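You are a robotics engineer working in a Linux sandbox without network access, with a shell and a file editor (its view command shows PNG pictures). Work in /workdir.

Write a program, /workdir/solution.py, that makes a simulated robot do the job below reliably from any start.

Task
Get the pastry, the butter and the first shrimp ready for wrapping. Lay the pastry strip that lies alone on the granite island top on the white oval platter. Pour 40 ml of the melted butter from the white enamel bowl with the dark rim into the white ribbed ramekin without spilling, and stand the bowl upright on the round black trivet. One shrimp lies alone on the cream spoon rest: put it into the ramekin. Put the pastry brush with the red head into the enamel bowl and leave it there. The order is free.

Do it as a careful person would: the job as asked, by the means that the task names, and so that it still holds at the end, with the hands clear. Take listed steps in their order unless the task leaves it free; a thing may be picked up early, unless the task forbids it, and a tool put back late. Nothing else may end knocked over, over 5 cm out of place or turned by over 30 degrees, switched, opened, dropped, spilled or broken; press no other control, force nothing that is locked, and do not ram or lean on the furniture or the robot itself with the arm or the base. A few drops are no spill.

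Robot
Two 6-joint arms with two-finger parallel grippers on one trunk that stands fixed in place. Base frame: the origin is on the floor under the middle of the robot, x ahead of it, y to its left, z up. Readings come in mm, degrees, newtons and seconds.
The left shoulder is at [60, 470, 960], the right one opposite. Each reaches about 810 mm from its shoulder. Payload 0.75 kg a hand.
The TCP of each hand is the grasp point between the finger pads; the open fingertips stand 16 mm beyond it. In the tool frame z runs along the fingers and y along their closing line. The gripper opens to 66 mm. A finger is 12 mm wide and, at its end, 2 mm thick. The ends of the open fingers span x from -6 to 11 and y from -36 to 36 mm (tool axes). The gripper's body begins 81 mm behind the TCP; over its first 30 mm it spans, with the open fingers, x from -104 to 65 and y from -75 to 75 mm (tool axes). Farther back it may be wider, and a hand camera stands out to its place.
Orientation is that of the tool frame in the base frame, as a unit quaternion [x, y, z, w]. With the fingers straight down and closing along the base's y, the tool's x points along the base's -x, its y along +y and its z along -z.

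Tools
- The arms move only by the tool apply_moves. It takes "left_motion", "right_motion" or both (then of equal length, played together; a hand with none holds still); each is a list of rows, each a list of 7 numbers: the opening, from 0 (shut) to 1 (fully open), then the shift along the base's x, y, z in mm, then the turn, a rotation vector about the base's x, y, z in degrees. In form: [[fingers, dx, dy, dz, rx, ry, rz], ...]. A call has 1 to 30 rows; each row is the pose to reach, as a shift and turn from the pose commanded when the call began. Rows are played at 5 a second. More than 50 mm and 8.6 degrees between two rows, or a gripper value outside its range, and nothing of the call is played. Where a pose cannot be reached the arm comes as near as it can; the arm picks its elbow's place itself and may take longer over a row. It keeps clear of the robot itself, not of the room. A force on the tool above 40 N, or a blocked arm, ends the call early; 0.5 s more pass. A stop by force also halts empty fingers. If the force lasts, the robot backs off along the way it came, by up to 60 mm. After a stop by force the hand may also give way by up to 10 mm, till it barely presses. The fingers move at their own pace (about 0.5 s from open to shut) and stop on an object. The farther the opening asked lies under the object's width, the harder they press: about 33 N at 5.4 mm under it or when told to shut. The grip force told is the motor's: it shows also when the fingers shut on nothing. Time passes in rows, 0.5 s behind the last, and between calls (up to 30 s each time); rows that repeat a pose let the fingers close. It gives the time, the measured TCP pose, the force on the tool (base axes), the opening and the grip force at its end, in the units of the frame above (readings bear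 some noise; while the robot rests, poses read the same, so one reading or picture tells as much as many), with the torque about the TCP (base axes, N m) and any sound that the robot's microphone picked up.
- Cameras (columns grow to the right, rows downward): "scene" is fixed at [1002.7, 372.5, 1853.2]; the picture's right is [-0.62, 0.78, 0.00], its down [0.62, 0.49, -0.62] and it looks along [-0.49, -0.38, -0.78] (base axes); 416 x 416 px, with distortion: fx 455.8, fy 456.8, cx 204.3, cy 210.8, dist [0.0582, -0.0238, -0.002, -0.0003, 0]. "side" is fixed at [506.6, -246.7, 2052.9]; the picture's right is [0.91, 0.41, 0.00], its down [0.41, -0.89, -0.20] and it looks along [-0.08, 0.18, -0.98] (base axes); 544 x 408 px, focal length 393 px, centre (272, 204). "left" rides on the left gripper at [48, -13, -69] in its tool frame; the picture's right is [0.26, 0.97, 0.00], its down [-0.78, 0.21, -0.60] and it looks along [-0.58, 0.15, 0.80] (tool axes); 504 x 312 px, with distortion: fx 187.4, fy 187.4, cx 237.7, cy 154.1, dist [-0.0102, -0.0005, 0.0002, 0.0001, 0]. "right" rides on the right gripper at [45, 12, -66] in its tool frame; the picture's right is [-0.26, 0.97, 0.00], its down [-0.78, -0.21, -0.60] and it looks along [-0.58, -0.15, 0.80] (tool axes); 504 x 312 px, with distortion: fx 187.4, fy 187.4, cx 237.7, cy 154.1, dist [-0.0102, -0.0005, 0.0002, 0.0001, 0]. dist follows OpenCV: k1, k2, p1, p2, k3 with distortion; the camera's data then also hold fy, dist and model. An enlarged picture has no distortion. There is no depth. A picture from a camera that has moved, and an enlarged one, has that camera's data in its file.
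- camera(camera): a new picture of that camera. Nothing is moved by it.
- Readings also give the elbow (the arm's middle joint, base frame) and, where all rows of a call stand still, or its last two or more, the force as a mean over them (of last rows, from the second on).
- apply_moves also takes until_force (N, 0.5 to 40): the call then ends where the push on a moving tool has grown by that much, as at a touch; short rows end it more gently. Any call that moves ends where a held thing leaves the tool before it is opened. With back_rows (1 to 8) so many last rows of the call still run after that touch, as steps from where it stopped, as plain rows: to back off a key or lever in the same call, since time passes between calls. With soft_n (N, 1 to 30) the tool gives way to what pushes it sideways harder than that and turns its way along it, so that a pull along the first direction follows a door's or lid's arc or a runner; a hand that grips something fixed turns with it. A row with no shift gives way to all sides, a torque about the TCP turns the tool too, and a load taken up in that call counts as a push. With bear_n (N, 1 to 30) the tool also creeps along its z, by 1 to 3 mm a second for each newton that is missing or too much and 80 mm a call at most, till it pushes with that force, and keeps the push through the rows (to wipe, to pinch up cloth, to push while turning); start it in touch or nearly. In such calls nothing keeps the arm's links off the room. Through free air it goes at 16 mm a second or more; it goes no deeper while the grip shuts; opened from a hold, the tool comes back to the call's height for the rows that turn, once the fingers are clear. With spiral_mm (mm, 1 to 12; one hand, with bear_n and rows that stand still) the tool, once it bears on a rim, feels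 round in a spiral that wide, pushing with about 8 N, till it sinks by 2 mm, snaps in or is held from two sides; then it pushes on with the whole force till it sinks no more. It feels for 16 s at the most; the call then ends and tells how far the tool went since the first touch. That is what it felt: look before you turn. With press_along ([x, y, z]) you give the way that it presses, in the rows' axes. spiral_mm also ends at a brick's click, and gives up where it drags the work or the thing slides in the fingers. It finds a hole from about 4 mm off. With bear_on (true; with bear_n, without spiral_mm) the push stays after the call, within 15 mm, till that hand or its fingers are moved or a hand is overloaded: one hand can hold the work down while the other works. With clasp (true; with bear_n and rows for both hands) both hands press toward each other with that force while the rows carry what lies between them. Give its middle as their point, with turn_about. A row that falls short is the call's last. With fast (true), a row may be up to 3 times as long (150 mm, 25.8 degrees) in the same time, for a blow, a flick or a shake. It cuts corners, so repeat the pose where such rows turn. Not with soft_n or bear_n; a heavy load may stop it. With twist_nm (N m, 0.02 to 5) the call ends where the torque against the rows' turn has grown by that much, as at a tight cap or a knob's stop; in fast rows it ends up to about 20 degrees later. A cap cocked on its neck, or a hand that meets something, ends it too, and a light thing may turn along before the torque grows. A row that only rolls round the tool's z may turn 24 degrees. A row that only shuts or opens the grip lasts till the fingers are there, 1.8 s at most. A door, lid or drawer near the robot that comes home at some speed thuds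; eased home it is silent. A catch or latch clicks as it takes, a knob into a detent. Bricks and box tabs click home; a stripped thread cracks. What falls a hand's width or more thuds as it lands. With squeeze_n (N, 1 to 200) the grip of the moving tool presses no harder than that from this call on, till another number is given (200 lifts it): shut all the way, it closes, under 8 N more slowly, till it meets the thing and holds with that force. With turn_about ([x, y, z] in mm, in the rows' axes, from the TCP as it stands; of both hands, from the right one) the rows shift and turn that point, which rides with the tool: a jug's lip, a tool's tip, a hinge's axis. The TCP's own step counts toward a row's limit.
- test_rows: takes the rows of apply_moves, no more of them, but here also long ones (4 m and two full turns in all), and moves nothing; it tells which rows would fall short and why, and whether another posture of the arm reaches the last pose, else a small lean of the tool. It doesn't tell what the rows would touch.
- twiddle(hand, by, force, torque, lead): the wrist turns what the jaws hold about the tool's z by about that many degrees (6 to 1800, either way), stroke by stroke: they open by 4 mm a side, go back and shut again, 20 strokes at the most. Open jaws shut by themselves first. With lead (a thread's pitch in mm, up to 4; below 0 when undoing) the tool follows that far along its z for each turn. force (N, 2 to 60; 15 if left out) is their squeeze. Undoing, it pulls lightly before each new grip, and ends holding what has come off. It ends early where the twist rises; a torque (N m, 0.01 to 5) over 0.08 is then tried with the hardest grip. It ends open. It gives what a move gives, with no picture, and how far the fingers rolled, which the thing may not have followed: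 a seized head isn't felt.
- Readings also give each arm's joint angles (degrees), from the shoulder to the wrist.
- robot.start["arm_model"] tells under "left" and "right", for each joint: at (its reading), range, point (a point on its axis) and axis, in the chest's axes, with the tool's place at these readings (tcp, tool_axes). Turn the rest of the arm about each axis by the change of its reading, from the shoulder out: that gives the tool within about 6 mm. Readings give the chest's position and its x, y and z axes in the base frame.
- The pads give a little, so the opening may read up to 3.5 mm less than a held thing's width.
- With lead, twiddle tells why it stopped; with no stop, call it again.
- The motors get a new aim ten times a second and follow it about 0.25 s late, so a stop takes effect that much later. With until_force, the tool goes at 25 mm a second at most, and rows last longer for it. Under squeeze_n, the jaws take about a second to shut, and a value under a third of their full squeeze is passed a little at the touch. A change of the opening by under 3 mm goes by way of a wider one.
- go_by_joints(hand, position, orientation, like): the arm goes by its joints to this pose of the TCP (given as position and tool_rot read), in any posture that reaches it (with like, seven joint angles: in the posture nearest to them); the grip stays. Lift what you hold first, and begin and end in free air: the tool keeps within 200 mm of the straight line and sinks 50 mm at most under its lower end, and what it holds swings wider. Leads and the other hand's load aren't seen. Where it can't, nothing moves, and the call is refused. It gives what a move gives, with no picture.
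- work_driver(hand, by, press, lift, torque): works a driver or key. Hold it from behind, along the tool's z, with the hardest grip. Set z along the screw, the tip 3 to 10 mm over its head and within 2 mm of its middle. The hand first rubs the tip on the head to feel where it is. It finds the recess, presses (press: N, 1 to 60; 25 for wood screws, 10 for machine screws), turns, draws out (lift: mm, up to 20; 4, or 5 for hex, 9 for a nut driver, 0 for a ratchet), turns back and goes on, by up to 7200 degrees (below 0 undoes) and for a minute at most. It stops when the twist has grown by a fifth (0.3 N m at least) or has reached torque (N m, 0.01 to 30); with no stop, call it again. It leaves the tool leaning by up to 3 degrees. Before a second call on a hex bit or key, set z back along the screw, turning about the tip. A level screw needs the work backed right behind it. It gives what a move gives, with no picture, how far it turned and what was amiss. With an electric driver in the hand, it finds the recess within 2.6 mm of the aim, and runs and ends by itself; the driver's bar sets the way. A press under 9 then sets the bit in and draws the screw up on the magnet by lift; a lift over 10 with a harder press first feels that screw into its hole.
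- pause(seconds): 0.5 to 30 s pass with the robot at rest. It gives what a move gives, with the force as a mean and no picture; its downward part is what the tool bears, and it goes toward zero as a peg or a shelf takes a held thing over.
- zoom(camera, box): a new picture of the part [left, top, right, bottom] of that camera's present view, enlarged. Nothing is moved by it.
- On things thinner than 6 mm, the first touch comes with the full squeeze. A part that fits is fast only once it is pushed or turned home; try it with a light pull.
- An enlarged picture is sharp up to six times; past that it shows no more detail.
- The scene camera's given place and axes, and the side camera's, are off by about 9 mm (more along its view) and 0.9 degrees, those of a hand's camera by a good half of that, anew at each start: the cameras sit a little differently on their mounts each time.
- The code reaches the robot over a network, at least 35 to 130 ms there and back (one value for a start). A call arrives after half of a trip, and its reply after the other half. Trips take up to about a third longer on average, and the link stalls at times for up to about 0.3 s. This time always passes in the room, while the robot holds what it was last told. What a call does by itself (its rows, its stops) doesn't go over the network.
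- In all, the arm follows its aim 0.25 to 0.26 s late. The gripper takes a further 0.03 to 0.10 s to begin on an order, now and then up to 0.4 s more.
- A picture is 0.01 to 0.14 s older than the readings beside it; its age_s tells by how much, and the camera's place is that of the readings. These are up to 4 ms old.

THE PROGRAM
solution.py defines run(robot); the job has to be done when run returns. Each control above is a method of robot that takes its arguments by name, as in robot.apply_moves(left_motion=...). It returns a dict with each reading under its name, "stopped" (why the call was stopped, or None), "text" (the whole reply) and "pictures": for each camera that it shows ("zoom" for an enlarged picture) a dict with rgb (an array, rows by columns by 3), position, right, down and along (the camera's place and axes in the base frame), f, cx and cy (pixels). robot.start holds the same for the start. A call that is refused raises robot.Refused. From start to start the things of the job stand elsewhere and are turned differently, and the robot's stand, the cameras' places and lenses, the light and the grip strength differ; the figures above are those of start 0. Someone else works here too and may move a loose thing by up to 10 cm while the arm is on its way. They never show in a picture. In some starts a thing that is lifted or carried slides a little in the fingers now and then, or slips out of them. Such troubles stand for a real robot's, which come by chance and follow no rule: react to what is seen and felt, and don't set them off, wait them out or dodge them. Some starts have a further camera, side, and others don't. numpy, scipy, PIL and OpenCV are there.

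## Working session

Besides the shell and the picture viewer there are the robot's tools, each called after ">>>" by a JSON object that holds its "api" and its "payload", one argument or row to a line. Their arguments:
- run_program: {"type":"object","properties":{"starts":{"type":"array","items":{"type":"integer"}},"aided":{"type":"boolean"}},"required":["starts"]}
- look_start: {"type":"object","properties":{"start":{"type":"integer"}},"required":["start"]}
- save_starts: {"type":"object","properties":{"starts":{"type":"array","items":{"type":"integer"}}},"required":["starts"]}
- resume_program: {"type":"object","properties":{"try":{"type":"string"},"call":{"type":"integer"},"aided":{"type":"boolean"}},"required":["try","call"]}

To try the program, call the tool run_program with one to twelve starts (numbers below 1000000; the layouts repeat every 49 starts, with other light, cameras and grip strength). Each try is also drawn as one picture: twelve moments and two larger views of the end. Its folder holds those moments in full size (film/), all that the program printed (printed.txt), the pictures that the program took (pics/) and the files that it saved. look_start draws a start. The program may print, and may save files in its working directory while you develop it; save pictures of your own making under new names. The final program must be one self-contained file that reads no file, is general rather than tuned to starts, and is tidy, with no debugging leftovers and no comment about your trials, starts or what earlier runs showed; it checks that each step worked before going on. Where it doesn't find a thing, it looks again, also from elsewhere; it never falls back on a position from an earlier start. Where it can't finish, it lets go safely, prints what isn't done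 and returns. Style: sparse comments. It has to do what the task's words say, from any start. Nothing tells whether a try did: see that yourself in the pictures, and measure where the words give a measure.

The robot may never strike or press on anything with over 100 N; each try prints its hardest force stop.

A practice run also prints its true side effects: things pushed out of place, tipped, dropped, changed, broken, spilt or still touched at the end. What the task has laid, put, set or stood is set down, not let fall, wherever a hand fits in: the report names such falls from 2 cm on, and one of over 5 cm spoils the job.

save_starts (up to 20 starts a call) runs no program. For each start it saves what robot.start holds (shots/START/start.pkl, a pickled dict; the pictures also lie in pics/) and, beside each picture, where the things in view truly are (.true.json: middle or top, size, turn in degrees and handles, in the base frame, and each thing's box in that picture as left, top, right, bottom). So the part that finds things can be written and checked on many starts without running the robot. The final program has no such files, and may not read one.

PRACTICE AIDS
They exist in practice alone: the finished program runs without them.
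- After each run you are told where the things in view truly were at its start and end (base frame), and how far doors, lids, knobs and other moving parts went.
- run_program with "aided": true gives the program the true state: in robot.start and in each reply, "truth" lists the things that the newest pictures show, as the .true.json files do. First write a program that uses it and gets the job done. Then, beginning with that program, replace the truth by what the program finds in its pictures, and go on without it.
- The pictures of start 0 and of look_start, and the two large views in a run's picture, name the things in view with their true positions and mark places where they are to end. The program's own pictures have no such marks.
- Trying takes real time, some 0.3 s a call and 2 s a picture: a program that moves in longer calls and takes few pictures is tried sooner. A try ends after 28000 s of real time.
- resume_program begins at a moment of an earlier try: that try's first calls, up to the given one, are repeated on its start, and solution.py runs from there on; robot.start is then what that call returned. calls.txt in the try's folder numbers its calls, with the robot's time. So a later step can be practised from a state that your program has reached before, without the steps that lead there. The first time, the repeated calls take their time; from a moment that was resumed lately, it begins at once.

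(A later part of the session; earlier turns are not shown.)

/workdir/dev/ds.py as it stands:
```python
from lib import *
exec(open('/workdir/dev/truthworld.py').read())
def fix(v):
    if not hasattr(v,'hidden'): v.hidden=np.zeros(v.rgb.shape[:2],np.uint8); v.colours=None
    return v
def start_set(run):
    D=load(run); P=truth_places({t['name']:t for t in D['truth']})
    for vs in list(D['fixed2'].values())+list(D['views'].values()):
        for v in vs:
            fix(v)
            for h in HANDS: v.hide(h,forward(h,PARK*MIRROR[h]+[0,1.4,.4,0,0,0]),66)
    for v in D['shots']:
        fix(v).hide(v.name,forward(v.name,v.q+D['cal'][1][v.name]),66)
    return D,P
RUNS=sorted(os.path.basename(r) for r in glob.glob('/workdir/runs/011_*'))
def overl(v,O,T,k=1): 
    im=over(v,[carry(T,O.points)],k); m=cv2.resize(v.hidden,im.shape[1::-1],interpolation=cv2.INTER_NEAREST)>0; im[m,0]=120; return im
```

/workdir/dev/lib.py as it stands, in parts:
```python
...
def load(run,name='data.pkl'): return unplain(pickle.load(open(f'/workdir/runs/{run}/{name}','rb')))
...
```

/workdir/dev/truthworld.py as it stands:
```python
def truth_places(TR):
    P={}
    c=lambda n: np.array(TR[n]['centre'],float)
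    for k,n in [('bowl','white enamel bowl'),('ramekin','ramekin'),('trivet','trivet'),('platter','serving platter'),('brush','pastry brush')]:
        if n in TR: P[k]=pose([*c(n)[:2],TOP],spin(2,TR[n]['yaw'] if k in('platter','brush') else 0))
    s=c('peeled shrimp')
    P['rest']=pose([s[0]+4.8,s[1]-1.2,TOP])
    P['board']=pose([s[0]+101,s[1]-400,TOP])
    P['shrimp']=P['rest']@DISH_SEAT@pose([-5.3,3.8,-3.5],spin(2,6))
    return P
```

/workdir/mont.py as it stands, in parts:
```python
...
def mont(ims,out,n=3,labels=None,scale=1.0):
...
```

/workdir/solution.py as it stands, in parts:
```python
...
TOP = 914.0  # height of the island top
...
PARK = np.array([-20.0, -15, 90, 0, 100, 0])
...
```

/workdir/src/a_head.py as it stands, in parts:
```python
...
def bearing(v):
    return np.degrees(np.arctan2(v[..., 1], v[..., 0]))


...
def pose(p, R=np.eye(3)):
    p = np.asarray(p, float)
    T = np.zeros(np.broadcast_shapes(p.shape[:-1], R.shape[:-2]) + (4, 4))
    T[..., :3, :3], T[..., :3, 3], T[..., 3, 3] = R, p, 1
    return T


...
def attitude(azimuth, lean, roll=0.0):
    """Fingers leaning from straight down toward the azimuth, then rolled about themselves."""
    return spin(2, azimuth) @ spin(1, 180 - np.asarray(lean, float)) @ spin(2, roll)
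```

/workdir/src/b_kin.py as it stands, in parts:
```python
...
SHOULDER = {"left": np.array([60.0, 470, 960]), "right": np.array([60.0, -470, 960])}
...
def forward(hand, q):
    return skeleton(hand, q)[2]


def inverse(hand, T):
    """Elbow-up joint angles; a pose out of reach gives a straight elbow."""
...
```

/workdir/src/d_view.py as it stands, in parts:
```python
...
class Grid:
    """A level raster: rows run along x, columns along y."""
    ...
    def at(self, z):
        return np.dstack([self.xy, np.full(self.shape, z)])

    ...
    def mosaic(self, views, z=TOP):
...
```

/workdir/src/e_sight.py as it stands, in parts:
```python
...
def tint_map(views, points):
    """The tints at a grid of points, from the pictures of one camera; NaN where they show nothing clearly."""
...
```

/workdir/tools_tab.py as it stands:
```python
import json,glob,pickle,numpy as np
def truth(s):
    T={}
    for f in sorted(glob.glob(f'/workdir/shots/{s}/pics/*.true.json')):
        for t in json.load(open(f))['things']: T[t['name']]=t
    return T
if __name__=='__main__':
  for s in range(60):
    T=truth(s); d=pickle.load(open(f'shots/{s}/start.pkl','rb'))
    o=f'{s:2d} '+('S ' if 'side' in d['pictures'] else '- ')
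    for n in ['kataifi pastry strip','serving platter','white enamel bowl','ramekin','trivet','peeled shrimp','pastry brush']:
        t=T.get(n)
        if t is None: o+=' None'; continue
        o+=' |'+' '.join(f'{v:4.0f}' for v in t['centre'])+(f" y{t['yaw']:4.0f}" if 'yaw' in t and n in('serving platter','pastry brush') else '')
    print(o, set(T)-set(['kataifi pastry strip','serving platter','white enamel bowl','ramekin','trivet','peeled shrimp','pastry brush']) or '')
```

View /workdir/runs/010_start4/film.png

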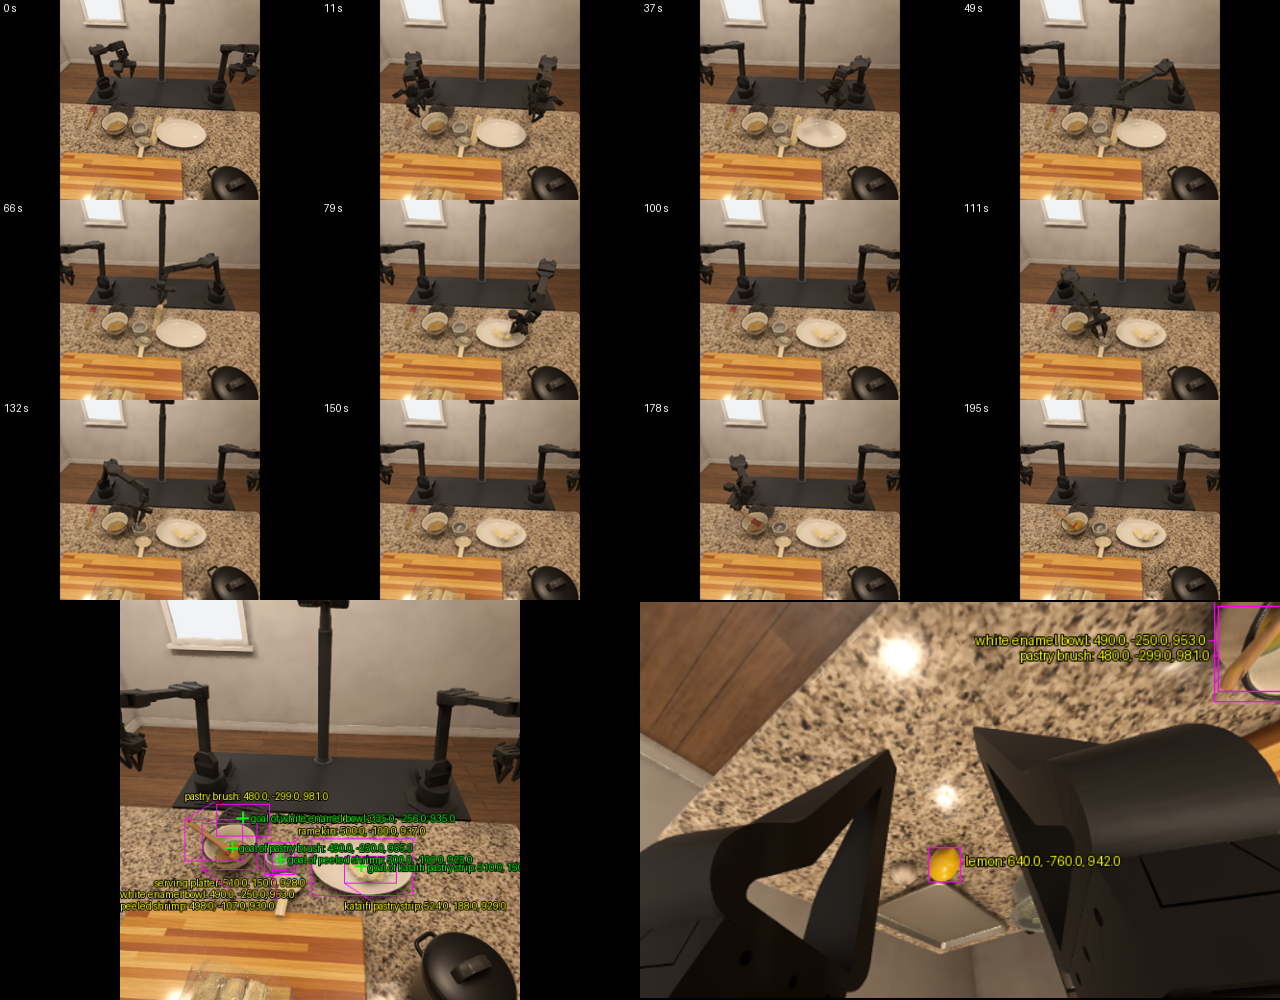

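```bash
cd /workdir && cat runs/009_start5/printed.txt | cut -c1-330 | head -70; tail -5 runs/010_start4/printed.txt | cut -c1-400; cat mont.py; python3 -c "
from tools_tab import truth
for k,v in truth(0).items(): print(v)"
```

```text
{'left': 7, 'right': 7} 25.6
-1 59.0 270.0 [40.81 47.63 50.79] [60. 60. 60.] 3.0
1 62.0 270.0 [40.81 47.63 50.79] [60.   50.03 36.58] 4.0
view [-38.06  27.62  59.56 -11.58  58.55  19.95] 60.0
view       t=38.6 err [-1.03 -1.37 -1.24] [-0.13 -0.08 -0.45] e [-0.1  -2.59 -0.25  0.15 -0.37 -0.32] w 66.0 F [21.6, -16.4, 6.2] q [-37.  27.  60. -15.  58.  20.]
over       t=45.1 err [ 0.78 -0.48 -0.8 ] [-0.23  0.06  0.23] e [-0.   -2.34  0.14 -0.35 -0.38  0.17] w 30.0 F [12.3, 7.0, 0.9] q [  28.    8.   89.  -12.   42. -143.]
pre        t=48.8 err [-0.33  0.7  -0.61] [ 0.24  0.   -0.02] e [ 0.14 -0.15 -1.05  0.31  0.39 -0.2 ] w 30.0 F [-13.4, -8.1, -3.1] q [  30.   11.   95.  -16.   34. -137.]
at         t=55.1 err [-0.31 -0.3  -0.83] [-0.21 -0.01 -0.14] e [-0.12 -2.34  0.06  0.22 -0.31 -0.11] w 30.0 F [16.2, 9.4, 0.5] q [  31.   14.   98.  -22.   28. -131.]
shut       t=56.9 err [-0.8   0.52  3.77] [ 0.68 -0.37 -0.59] e [-0.22 -1.84 -0.04  0.42 -0.01 -1.01] w 5.7 F [12.5, 8.3, 0.4] q [  31.   14.   98.  -22.   28. -130.]
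t: 56.9
left_position: [515.9, 72.4, 1056.2]
left_tool_rot: [0.422, 0.846, -0.17, 0.278]
left_ft_force: [9.1, -7.4, 0.5]
left_mean force: [9.93, -7.26, 1.02]
left_moment: [0.13, 0.03, -0.05]
left_gripper_width: 66.0
left_grasp_force: 0.1
left_joint angles: [36.9, 26.9, 0.0, 60.6, 15.2, 57.3, -20.3]
left_elbow: [211.2, 357.0, 1201.0]
right_position: [539.1, -222.1, 979.5]
right_tool_rot: [0.931, -0.029, 0.347, -0.112]
right_ft_force: [12.5, 8.3, 0.4]
right_mean force: [13.24, 8.75, 0.85]
right_moment: [0.14, 0.33, -0.09]
right_gripper_width: 5.7
right_grasp_force: 32.6
right_joint angles: [31.1, 13.6, 0.0, 98.2, -22.0, 28.0, -129.8]
right_elbow: [170.0, -404.0, 1236.9]
right joints allow a turn about the tool's z of: [300.0, -40.0]
chest position: [0.1, 0.1, 960.0]
chest axes: [[1.0, 0.0, 0.0], [0.0, 1.0, 0.0], [0.0, 0.0, 1.0]]
lift       t=59.0 err [2.75 3.24 9.69] [ 1.46 -1.01 -0.39] e [-0.17 -3.02 -0.98  0.34  0.16 -0.24] w 5.5 F [0.5, 1.3, -12.9] q [  31.   13.   96.  -20.   30. -132.]
lift       t=60.4 err [0.34 0.79 2.94] [ 0.31 -0.31  0.11] e [-0.12 -2.91 -1.14  0.41  0.32 -0.01] w 5.5 F [2.6, 1.8, -11.8] q [  31.   13.   96.  -19.   31. -134.]
lift       t=62.0 err [-0.39  0.1   1.57] [ 0.05  0.24 -0.19] e [-0.12 -2.91 -0.9   0.13 -0.19  0.03] w 5.4 F [1.1, 0.3, -12.1] q [  31.   12.   94.  -18.   34. -135.]
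lift       t=64.0 err [-0.63 -0.41  0.27] [ 0.13  0.24 -0.09] e [-0.12 -2.92 -1.    0.01 -0.28  0.03] w 5.4 F [0.9, 1.2, -12.4] q [  31.   11.   90.  -16.   39. -138.]
lifted     t=64.0 err [-0.63 -0.41  0.27] [ 0.13  0.24 -0.09] e [-0.12 -2.92 -1.    0.01 -0.28  0.03] w 5.4 F [0.9, 1.2, -12.4] q [  31.   11.   90.  -16.   39. -138.]
[{'name': 'white enamel bowl', 'centre': [541.0, -155.0, 1010.0], 'size': [160.0, 156.0, 78.0], 'yaw': -91.0, 'tilt': 4, 'foot_top_z': [964.0, 1055.0]}]
[64.23 63.36 62.48 61.58 60.67 59.74 58.79 57.83 56.84 55.84 54.81 53.76 52.69 51.58 50.46 49.3  48.1  46.88 45.61 44.3  42.95 41.56 40.1  38.6 ]
carried    t=72.9 err [0.32 0.4  0.64] [-0.14 -0.3   0.11] e [ 0.22 -0.87 -0.88 -0.69  0.36  0.82] w 5.4 F [-14.0, -14.9, -4.4] q [  44.   34.   64.  -70.   43. -108.]
tilt36     t=80.5 err [ 0.02 -0.22 -1.  ] [-0.02  0.17 -0.11] e [-0.08 -0.99 -0.25 -0.26  0.2   0.39] w 5.4 F [-0.8, -1.8, 1.2] q [  44.   34.   64.  -70.   43. -108.]
[{'name': 'white enamel bowl', 'centre': [642.0, -57.0, 1027.0], 'size': [160.0, 156.0, 78.0], 'yaw': -98.0, 'tilt': 39, 'foot_top_z': [928.0, 1126.0]}, {'name': 'ramekin', 'centre': [550.0, 0.0, 937.0], 'size': [90.0, 88.0, 46.0], 'yaw': -90.0, 'tilt': 0, 'foot_top_z': [914.0, 960.0]}]
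tilt40     t=90.0 err [-1.    0.15  1.48] [ 0.54 -0.17  0.22] e [ 0.18 -3.36 -0.41 -0.28  0.06  0.17] w 5.4 F [17.8, 17.6, -2.8] q [  44.   33.   67.  -77.   43. -102.]
[{'name': 'white enamel bowl', 'centre': [640.0, -55.0, 1032.0], 'size': [160.0, 156.0, 78.0], 'yaw': -99.0, 'tilt': 43, 'foot_top_z': [930.0, 1134.0]}, {'name': 'ramekin', 'centre': [550.0, 0.0, 937.0], 'size': [90.0, 88.0, 46.0], 'yaw': -90.0, 'tilt': 0, 'foot_top_z': [914.0, 960.0]}]
tilt43     t=98.7 err [ 0.18  0.44 -0.5 ] [ 0.12 -0.12  0.25] e [ 0.23 -0.87 -0.38 -0.1   0.37  0.16] w 5.3 F [-0.2, 0.4, 2.4] q [ 45.  34.  68. -82.  44. -99.]
[{'name': 'white enamel bowl', 'centre': [640.0, -54.0, 1030.0], 'size': [160.0, 156.0, 78.0], 'yaw': -100.0, 'tilt': 46, 'foot_top_z': [925.0, 1134.0]}, {'name': 'ramekin', 'centre': [550.0, 0.0, 937.0], 'size': [90.0, 88.0, 46.0], 'yaw': -90.0, 'tilt': 0, 'foot_top_z': [914.0, 960.0]}]
tilt46     t=102.2 err [-0.14  0.51 -0.33] [ 0.24 -0.01 -0.03] e [ 0.12 -0.97 -0.13 -0.66  0.21  0.7 ] w 5.3 F [3.2, 2.2, 3.3] q [ 46.  34.  69. -87.  45. -96.]
[{'name': 'white enamel bowl', 'centre': [638.0, -54.0, 1031.0], 'size': [160.0, 156.0, 78.0], 'yaw': -102.0, 'tilt': 49, 'foot_top_z': [924.0, 1138.0]}, {'name': 'ramekin', 'centre': [550.0, 0.0, 937.0], 'size': [90.0, 88.0, 46.0], 'yaw': -90.0, 'tilt': 0, 'foot_top_z': [914.0, 960.0]}]
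tilt48     t=110.7 err [ 0.31 -0.55  0.88] [ 0.01 -0.16 -0.25] e [-0.13 -3.54 -0.03 -0.62 -0.1   0.74] w 5.3 F [15.3, 17.6, -4.4] q [ 46.  34.  70. -90.  46. -94.]
[{'name': 'white enamel bowl', 'centre': [638.0, -55.0, 1033.0], 'size': [160.0, 156.0, 78.0], 'yaw': -103.0, 'tilt': 51, 'foot_top_z': [924.0, 1141.0]}, {'name': 'ramekin', 'centre': [550.0, 0.0, 937.0], 'size': [90.0, 88.0, 46.0], 'yaw': -90.0, 'tilt': 0, 'foot_top_z': [914.0, 960.0]}]
tilt50     t=115.4 err [-0.51 -0.33 -1.57] [-0.26  0.23 -0.13] e [-0.12 -0.98  0.01 -0.63 -0.13  0.74] w 5.3 F [-6.3, -5.6, 0.6] q [ 46.  34.  71. -93.  47. -92.]
[{'name': 'white enamel bowl', 'centre': [636.0, -54.0, 1030.0], 'size': [160.0, 156.0, 78.0], 'yaw': -103.0, 'tilt': 53, 'foot_top_z': [921.0, 1140.0]}, {'name': 'ramekin', 'centre': [550.0, 0.0, 937.0], 'size': [90.0, 88.0, 46.0], 'yaw': -90.0, 'tilt': 0, 'foot_top_z': [914.0, 960.0]}]
tilt52     t=119.5 err [-0.2  0.5 -0. ] [0.11 0.14 0.03] e [ 0.07 -1.01  0.25 -0.83  0.05  0.64] w 5.3 F [1.5, 0.8, 2.9] q [ 47.  34.  72. -96.  48. -90.]
[{'name': 'white enamel bowl', 'centre': [635.0, -52.0, 1033.0], 'size': [160.0, 156.0, 78.0], 'yaw': -104.0, 'tilt': 55, 'foot_top_z': [922.0, 1143.0]}, {'name': 'ramekin', 'centre': [550.0, 0.0, 937.0], 'size': [90.0, 88.0, 46.0], 'yaw': -90.0, 'tilt': 0, 'foot_top_z': [914.0, 960.0]}]
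tilt54     t=123.1 err [-1.29 -0.05 -1.19] [-0.03 -0.07 -0.1 ] e [-0.02 -1.11 -0.08 -0.43 -0.02  0.25] w 5.3 F [2.9, 1.8, 3.3] q [ 47.  34.  73. -99.  50. -88.]
[{'name': 'white enamel bowl', 'centre': [633.0, -52.0, 1032.0], 'size': [160.0, 156.0, 78.0], 'yaw': -105.0, 'tilt': 57, 'foot_top_z': [921.0, 1144.0]}, {'name': 'ramekin', 'centre': [550.0, 0.0, 937.0], 'size': [90.0, 88.0, 46.0], 'yaw': -90.0, 'tilt': 0, 'foot_top_z': [914.0, 960.0]}]
tilt56     t=128.4 err [ 0.2  -0.64  0.18] [-0.1   0.17 -0.07] e [ 0.06 -0.82  0.28 -1.4   0.26  1.43] w 5.3 F [-1.5, -1.7, 1.3] q [  48.   34.   73. -102.   50.  -88.]
[{'name': 'white enamel bowl', 'centre': [633.0, -52.0, 1034.0], 'size': [160.0, 156.0, 78.0], 'yaw': -106.0, 'tilt': 59, 'foot_top_z': [921.0, 1146.0]}, {'name': 'ramekin', 'centre': [550.0, 0.0, 937.0], 'size': [90.0, 88.0, 46.0], 'yaw': -90.0, 'tilt': 0, 'foot_top_z': [914.0, 960.0]}]
tilt58     t=132.3 err [-0.03  0.11 -0.26] [ 0.26 -0.07  0.14] e [ 0.05 -0.74  0.23 -1.17  0.38  0.92] w 5.3 F [1.5, 0.5, 3.3] q [  48.   35.   74. -105.   52.  -85.]
[{'name': 'white enamel bowl', 'centre': [631.0, -50.0, 1035.0], 'size': [160.0, 156.0, 78.0], 'yaw': -107.0, 'tilt': 61, 'foot_top_z': [922.0, 1148.0]}, {'name': 'ramekin', 'centre': [550.0, 0.0, 937.0], 'size': [90.0, 88.0, 46.0], 'yaw': -90.0, 'tilt': 0, 'foot_top_z': [914.0, 960.0]}]
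tilt60     t=135.9 err [-0.31  0.52 -0.51] [0.02 0.07 0.02] e [ 0.05 -0.88  0.45 -1.37  0.38  1.16] w 5.2 F [1.7, 0.3, 3.6] q [  48.   35.   75. -107.   53.  -85.]
[{'name': 'white enamel bowl', 'centre': [629.0, -49.0, 1035.0], 'size': [160.0, 156.0, 78.0], 'yaw': -108.0, 'tilt': 63, 'foot_top_z': [922.0, 1149.0]}, {'name': 'ramekin', 'centre': [550.0, 0.0, 937.0], 'size': [90.0, 88.0, 46.0], 'yaw': -90.0, 'tilt': 0, 'foot_top_z': [914.0, 960.0]}]
tilt62     t=139.4 err [-0.81  0.08 -0.83] [ 0.09 -0.09  0.13] e [ 0.03 -0.72  0.13 -0.94  0.45  0.68] w 5.2 F [1.9, 0.7, 3.4] q [  49.   35.   76. -110.   54.  -83.]
[{'name': 'white enamel bowl', 'centre': [627.0, -48.0, 1036.0], 'size': [160.0, 156.0, 78.0], 'yaw': -109.0, 'tilt': 65, 'foot_top_z': [922.0, 1149.0]}, {'name': 'ramekin', 'centre': [550.0, 0.0, 937.0], 'size': [90.0, 88.0, 46.0], 'yaw': -90.0, 'tilt': 0, 'foot_top_z': [914.0, 960.0]}]
[42.44 43.96 45.37 46.68 47.89 49.01 50.05 51.   51.88 52.67 53.39 54.05 54.64 55.16 55.63 56.04 56.4  56.7  56.96 57.17 57.34 57.46 57.55 57.6 ]
trivet     t=157.6 err [-0.17  0.6  -0.86] [ 0.2  -0.04  0.09] e [-0.21 -0.47 -0.99 -0.76 -0.18  0.19] w 5.2 F [-7.1, -14.6, -4.5] q [ 68.  16.  83. -41.  71. -79.]
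down       t=160.2 err [1.42 0.56 2.8 ] [ 0.11 -0.4  -0.15] e [-0.11 -0.51  0.01 -0.45 -0.26  0.41] w 5.2 F [-0.2, 3.1, 4.5] q [ 68.  17.  86. -42.  68. -76.]
down       t=162.0 err [ 1.49  0.33 -0.09] [ 0.   -0.15 -0.02] e [-0.01 -0.65  0.02 -0.33 -0.01  0.49] w 5.2 F [-0.4, 0.8, 4.8] q [ 68.  18.  88. -43.  66. -75.]
down       t=163.7 err [-0.29  0.26  2.45] [ 0.41 -0.37 -0.5 ] e [ 0.03 -0.51  0.11 -0.08 -0.25 -0.32] w 5.2 F [1.6, 2.5, 6.6] q [ 68.  18.  88. -43.  66. -74.]
down       t=165.3 err [0.32 0.57 3.83] [ 0.89 -0.35 -0.43] e [-0.25 -0.28  0.25 -0.07 -0.15 -0.51] w 5.2 F [-1.3, 1.7, 6.3] q [ 68.  18.  88. -43.  66. -73.]
down       t=166.8 err [0.74 0.79 5.43] [ 1.14 -0.39 -0.45] e [-0.15  0.07  0.42  0.08 -0.07 -1.08] w 5.2 F [-0.8, -2.0, 6.9] q [ 68.  18.  89. -43.  65. -73.]
brush in pre t=178.3 err [ 0.22 -0.12  1.09] [-0.2  -0.21 -0.14] e [ 0.09 -2.41 -0.03 -0.21 -0.13 -0.13] w 16.1 F [22.0, 11.8, 7.7] q [ 29.  23.  63. -28. 111. 129.]
brush in True t=186.6 err [ 0.03 -0.18 -2.43] [-0.38  0.08  0.25] e [-0.01 -0.41 -0.38 -0.21  0.32  0.02] w 16.1 F [-9.6, -7.0, -2.2] q [ 29.  28.  63. -28. 111. 129.]
brush in [{'name': 'pastry brush', 'centre': [480.0, -299.0, 981.0], 'size': [206.0, 36.0, 11.0], 'yaw': 75.0, 'tilt': 34, 'foot_top_z': [919.0, 1044.0], 'handles': [[471.0, -331.0, 1003.0]]}]
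brush let [{'name': 'pastry brush', 'centre': [480.0, -299.0, 981.0], 'size': [206.0, 36.0, 11.0], 'yaw': 75.0, 'tilt': 35, 'foot_top_z': [917.0, 1044.0], 'handles': [[471.0, -330.0, 1002.0]]}]
end [{'name': 'pastry brush', 'centre': [480.0, -299.0, 981.0], 'size': [206.0, 36.0, 11.0], 'yaw': 75.0, 'tilt': 35, 'foot_top_z': [917.0, 1044.0], 'handles': [[471.0, -330.0, 1002.0]]}]
import sys,cv2,numpy as np,os
def mont(ims,out,n=3,labels=None,scale=1.0):
    ims=[cv2.resize(i,None,fx=scale,fy=scale,interpolation=cv2.INTER_AREA if scale<1 else cv2.INTER_CUBIC) if scale!=1 else i.copy() for i in ims]
    ims=[cv2.cvtColor(i,cv2.COLOR_GRAY2BGR) if i.ndim==2 else i for i in ims]
    h=max(i.shape[0] for i in ims); w=max(i.shape[1] for i in ims)
    M=np.zeros((h*((len(ims)+n-1)//n),w*n,3),np.uint8)
    for k,i in enumerate(ims):
        if labels: cv2.putText(i,labels[k],(5,15),0,0.5,(0,255,0),1)
        M[k//n*h:k//n*h+i.shape[0],k%n*w:k%n*w+i.shape[1]]=i
    cv2.imwrite(out,M)
if __name__=='__main__':
    out=sys.argv[1]; n=int(sys.argv[2]); sc=float(sys.argv[3]); fs=sys.argv[4:]
    mont([cv2.imread(f) for f in fs],out,n,[os.path.basename(f)[:-4] for f in fs],sc)
{'name': 'kataifi pastry strip', 'centre': [578.0, 101.0, 919.0], 'corners': [[685.0, 102.0, 916.0], [479.0, 129.0, 915.0], [464.0, 113.0, 918.0], [680.0, 70.0, 914.0]], 'top_z': 927.0, 'box': [304, 164, 378, 210]}
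{'name': 'serving platter', 'centre': [610.0, 250.0, 928.0], 'size': [300.0, 207.0, 28.0], 'yaw': -90.0, 'tilt': 0, 'foot_top_z': [914.0, 942.0], 'box': [333, 103, 408, 193]}
{'name': 'white enamel bowl', 'centre': [661.0, -208.0, 953.0], 'size': [160.0, 156.0, 78.0], 'yaw': -174.0, 'tilt': 0, 'foot_top_z': [914.0, 992.0], 'box': [298, 267, 360, 330]}
{'name': 'ramekin', 'centre': [600.0, 0.0, 937.0], 'size': [90.0, 88.0, 46.0], 'yaw': -90.0, 'tilt': 0, 'foot_top_z': [914.0, 960.0], 'box': [319, 204, 352, 237]}
{'name': 'trivet', 'centre': [425.0, -72.0, 923.0], 'size': [180.0, 180.0, 18.0], 'yaw': -90.0, 'tilt': 0, 'foot_top_z': [914.0, 932.0], 'box': [238, 189, 300, 250]}
{'name': 'peeled shrimp', 'centre': [684.0, 33.0, 932.0], 'corners': [[704.0, 47.0, 938.0], [683.0, 67.0, 932.0], [656.0, 16.0, 922.0], [677.0, 9.0, 933.0]], 'top_z': 943.0, 'box': [354, 207, 375, 230]}
{'name': 'pastry brush', 'centre': [589.0, -378.0, 920.0], 'size': [206.0, 36.0, 11.0], 'yaw': 171.0, 'tilt': 0, 'foot_top_z': [914.0, 925.0], 'handles': [[627.0, -384.0, 919.0]], 'box': [243, 317, 311, 368]}
```

```bash
cd /workdir/dev && cat > t23.py <<'E'
from ds import *
ims=[]
for run in ['010_start4','010_start5','010_start8','010_start0']:
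    D=load(run); P=truth_places({t['name']:t for t in D['truth']})
    print(run,list(D['views']))
    if 'laid' not in D['views']: continue
    c=P['platter'][:3,3]; g=Grid(c[:2]-[150,200],c[:2]+[150,200],2.0); pts=g.at(TOP+10)
    for v in D['views']['laid']:
        fix(v); fx=[fix(x) for x in D['fixed'][v.name]]
        stone=np.nanmedian(tint_map(fx,Grid((380,-600),(640,560),6).at(TOP)).reshape(-1,3),0)
        plate=np.nanmedian(tint_map(fx,Grid(c[:2]-50,c[:2]+50,4).at(TOP+6)).reshape(-1,3),0)
        t=tint_map([v],pts)-stone
        y=t@[0,-1.3,1]; print(v.name,'plate',plate-stone,(plate-stone)@[0,-1.3,1])
        ims.append(g.mosaic([v],TOP+10)[0][:,:,::-1].copy())
        for ch in (y*1000,t[...,1]*1000,t[...,2]*600):
            ims.append(np.uint8(np.clip(128+np.nan_to_num(ch),0,255)))
mont(ims,'/tmp/a.png',8,scale=1.0)
E
python3 t23.py
```

```text
010_start4 ['strip at', 'drag', 'lift25', 'lift60', 'lift110', 'over', 'down60', 'down30', 'down10', 'laid', 'shrimp at', 'shrimp shut', 'shrimp up', 'put', 'put2', 'brush at', 'brush up', 'brush in', 'brush let', 'end']
scene plate [ 0.41 -0.1  -0.12] 0.003426866233348841
side plate [ 0.37 -0.09 -0.12] -0.0037205591797828674
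010_start5 ['strip at', 'drag', 'lift25', 'lift60', 'lift110', 'over', 'down60', 'down30', 'down10', 'laid', 'shrimp at', 'shrimp shut', 'shrimp up', 'put', 'put2', 'brush at', 'brush up', 'brush in', 'brush let', 'end']
scene plate [ 0.38 -0.09 -0.11] 0.007302288711071012
side plate [ 0.35 -0.12 -0.11] 0.0459747351706028
010_start8 ['strip at', 'drag', 'lift25', 'lift60', 'lift110', 'over', 'down60', 'down30', 'down10', 'laid', 'shrimp at', 'shrimp shut', 'shrimp up', 'put', 'put2', 'brush at', 'brush up', 'brush in', 'brush let', 'end']
scene plate [ 0.38 -0.09 -0.11] 0.0072250463068485316
side plate [ 0.4  -0.1  -0.13] 0.00011230483651161749
010_start0 ['strip at', 'drag', 'lift25', 'lift60', 'lift110', 'over', 'down60', 'down30', 'down10', 'laid']
scene plate [ 0.37 -0.09 -0.11] 0.006111308932304382
side plate [ 0.37 -0.09 -0.12] -0.0041215866804122925
```

View /tmp/a.png

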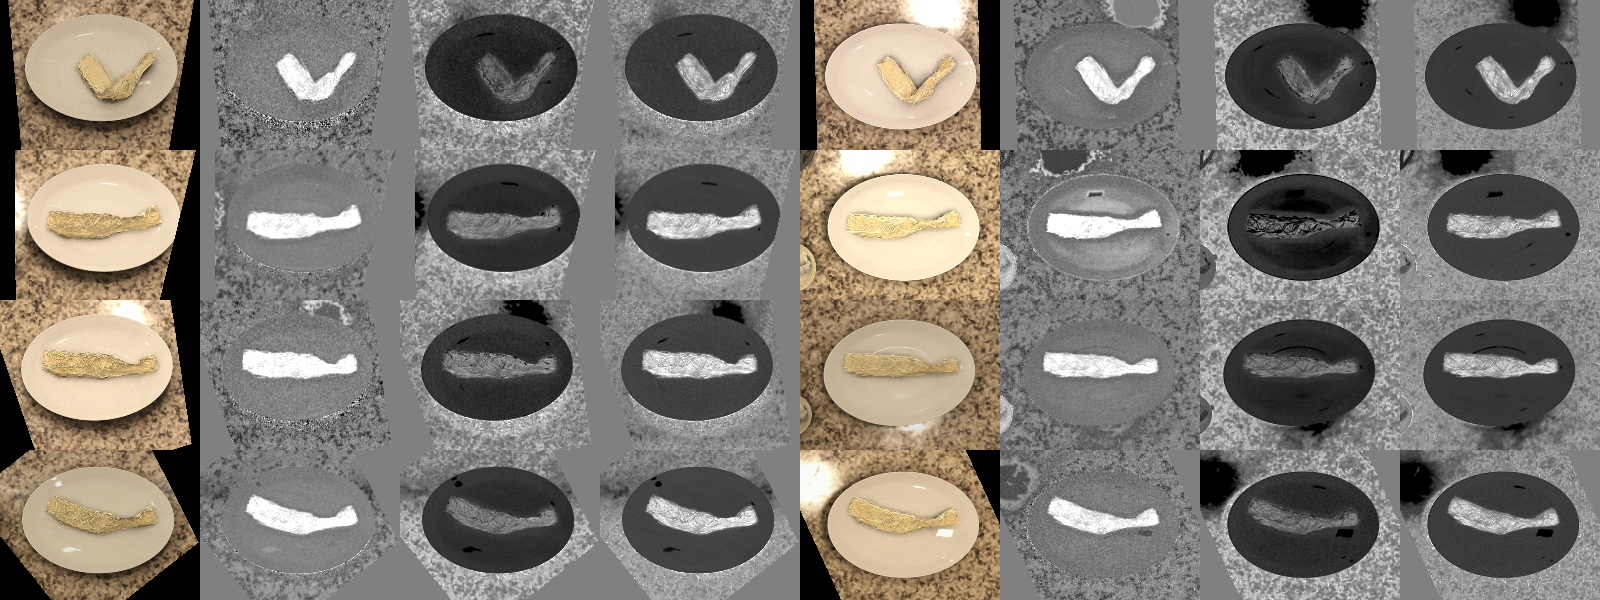

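```bash
cd /workdir && cat > /tmp/q.py <<'E'
import sys; sys.path.insert(0,'/workdir/dev')
from lib import *
for P,lean,yaw,roll in [((420,-460,1120),0,0,0),((470,-400,1080),25,60,70),((520,-300,1100),15,0,110),((640,-250,1110),45,0,150),((560,-420,1090),30,-50,0),((380,-330,1090),5,0,-70),((450,-190,1110),10,0,-20)]:
    print(np.round(inverse('right',pose(P,attitude(bearing(np.array(P)-SHOULDER['right'])+yaw,lean,roll)))).astype(int).tolist())
print(forward('right',PARK))
E
python3 /tmp/q.py; head -30 runs/010_start4/calls.txt | cut -c1-200; grep -h -i "stop" runs/*/printed.txt runs/*/calls.txt | cut -c1-300 | sort | uniq | head
```

```text
[2, 1, 77, 0, 102, 0]
[-1, 4, 85, 24, 83, -2]
[20, 17, 60, 0, 87, 110]
[21, 25, 56, 0, 54, 150]
[16, 17, 66, -26, 81, 60]
[24, -5, 90, 0, 90, -70]
[36, 20, 54, 0, 96, -20]
[[  -0.94    0.34    0.08  329.78]
 [   0.34    0.94   -0.03 -568.19]
 [  -0.09    0.     -1.   1143.59]
 [   0.      0.      0.      1.  ]]
1 1.2 s go_by_joints
2 3.3 s go_by_joints
3 3.4 s zoom
4 3.5 s zoom
5 3.6 s zoom
6 3.8 s zoom
7 3.9 s zoom
8 5.5 s apply_moves
9 5.6 s camera
10 5.7 s camera
11 7.3 s apply_moves
12 7.4 s camera
13 7.5 s camera
14 10.8 s apply_moves
15 10.9 s camera
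16 11.0 s camera
17 13.2 s apply_moves
18 13.3 s camera
19 13.4 s camera
20 17.0 s apply_moves
21 17.1 s camera
22 17.2 s camera
23 21.6 s apply_moves
24 21.8 s camera
25 21.9 s camera
26 23.7 s apply_moves
27 23.8 s camera
28 23.9 s camera
29 36.8 s apply_moves
30 38.3 s apply_moves
    raise Stopped(reason)
<run_path>.Stopped: stopped in row 3 (left hand): the force on the tool passed its limit at 40 N (the readings are from after the stop); the commanded pose is now the measured one
["stopped in row 12 (right hand): the force on the tool changed by as much as was asked; the commanded pose now lies on the row's line, as far along as the tool got"]
["stopped in row 13 (right hand): the force on the tool changed by as much as was asked; the commanded pose now lies on the row's line, as far along as the tool got"]
["stopped in row 14 (right hand): the force on the tool changed by as much as was asked; the commanded pose now lies on the row's line, as far along as the tool got"]
["stopped in row 15 (right hand): the force on the tool changed by as much as was asked; the commanded pose now lies on the row's line, as far along as the tool got"]
["stopped in row 16 (right hand): the force on the tool changed by as much as was asked; the commanded pose now lies on the row's line, as far along as the tool got"]
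dict_keys(['stopped', 'text', 't', 'left_position', 'left_tool_rot', 'left_ft_force', 'left_moment', 'left_gripper_width', 'left_grasp_force', 'left_joint angles', 'left_elbow', 'right_position', 'right_tool_rot', 'right_ft_force', 'right_moment', 'right_gripper_width', 'right_grasp_force', 'right_j
scene kataifi pastry strip 0.9401590824127197 {'position': array([1186.6,  351.7, 1661.3]), 'right': array([-0.4043,  0.9146,  0.    ]), 'down': array([ 0.5298,  0.2342, -0.8151]), 'along': array([-0.7455, -0.3295, -0.5793]), 'f': 1303.2, 'cx': 221.6, 'cy': -24.8, 'age_s': 0.118, 'rgb': (416, 416, 3
scene pastry brush 0.7925136089324951 {'position': array([1186.6,  351.7, 1661.3]), 'right': array([-0.4043,  0.9146,  0.    ]), 'down': array([ 0.5298,  0.2342, -0.8151]), 'along': array([-0.7455, -0.3295, -0.5793]), 'f': 1310.6, 'cx': 730.5, 'cy': 94.6, 'age_s': 0.084, 'rgb': (416, 416, 3)} ['stop
```

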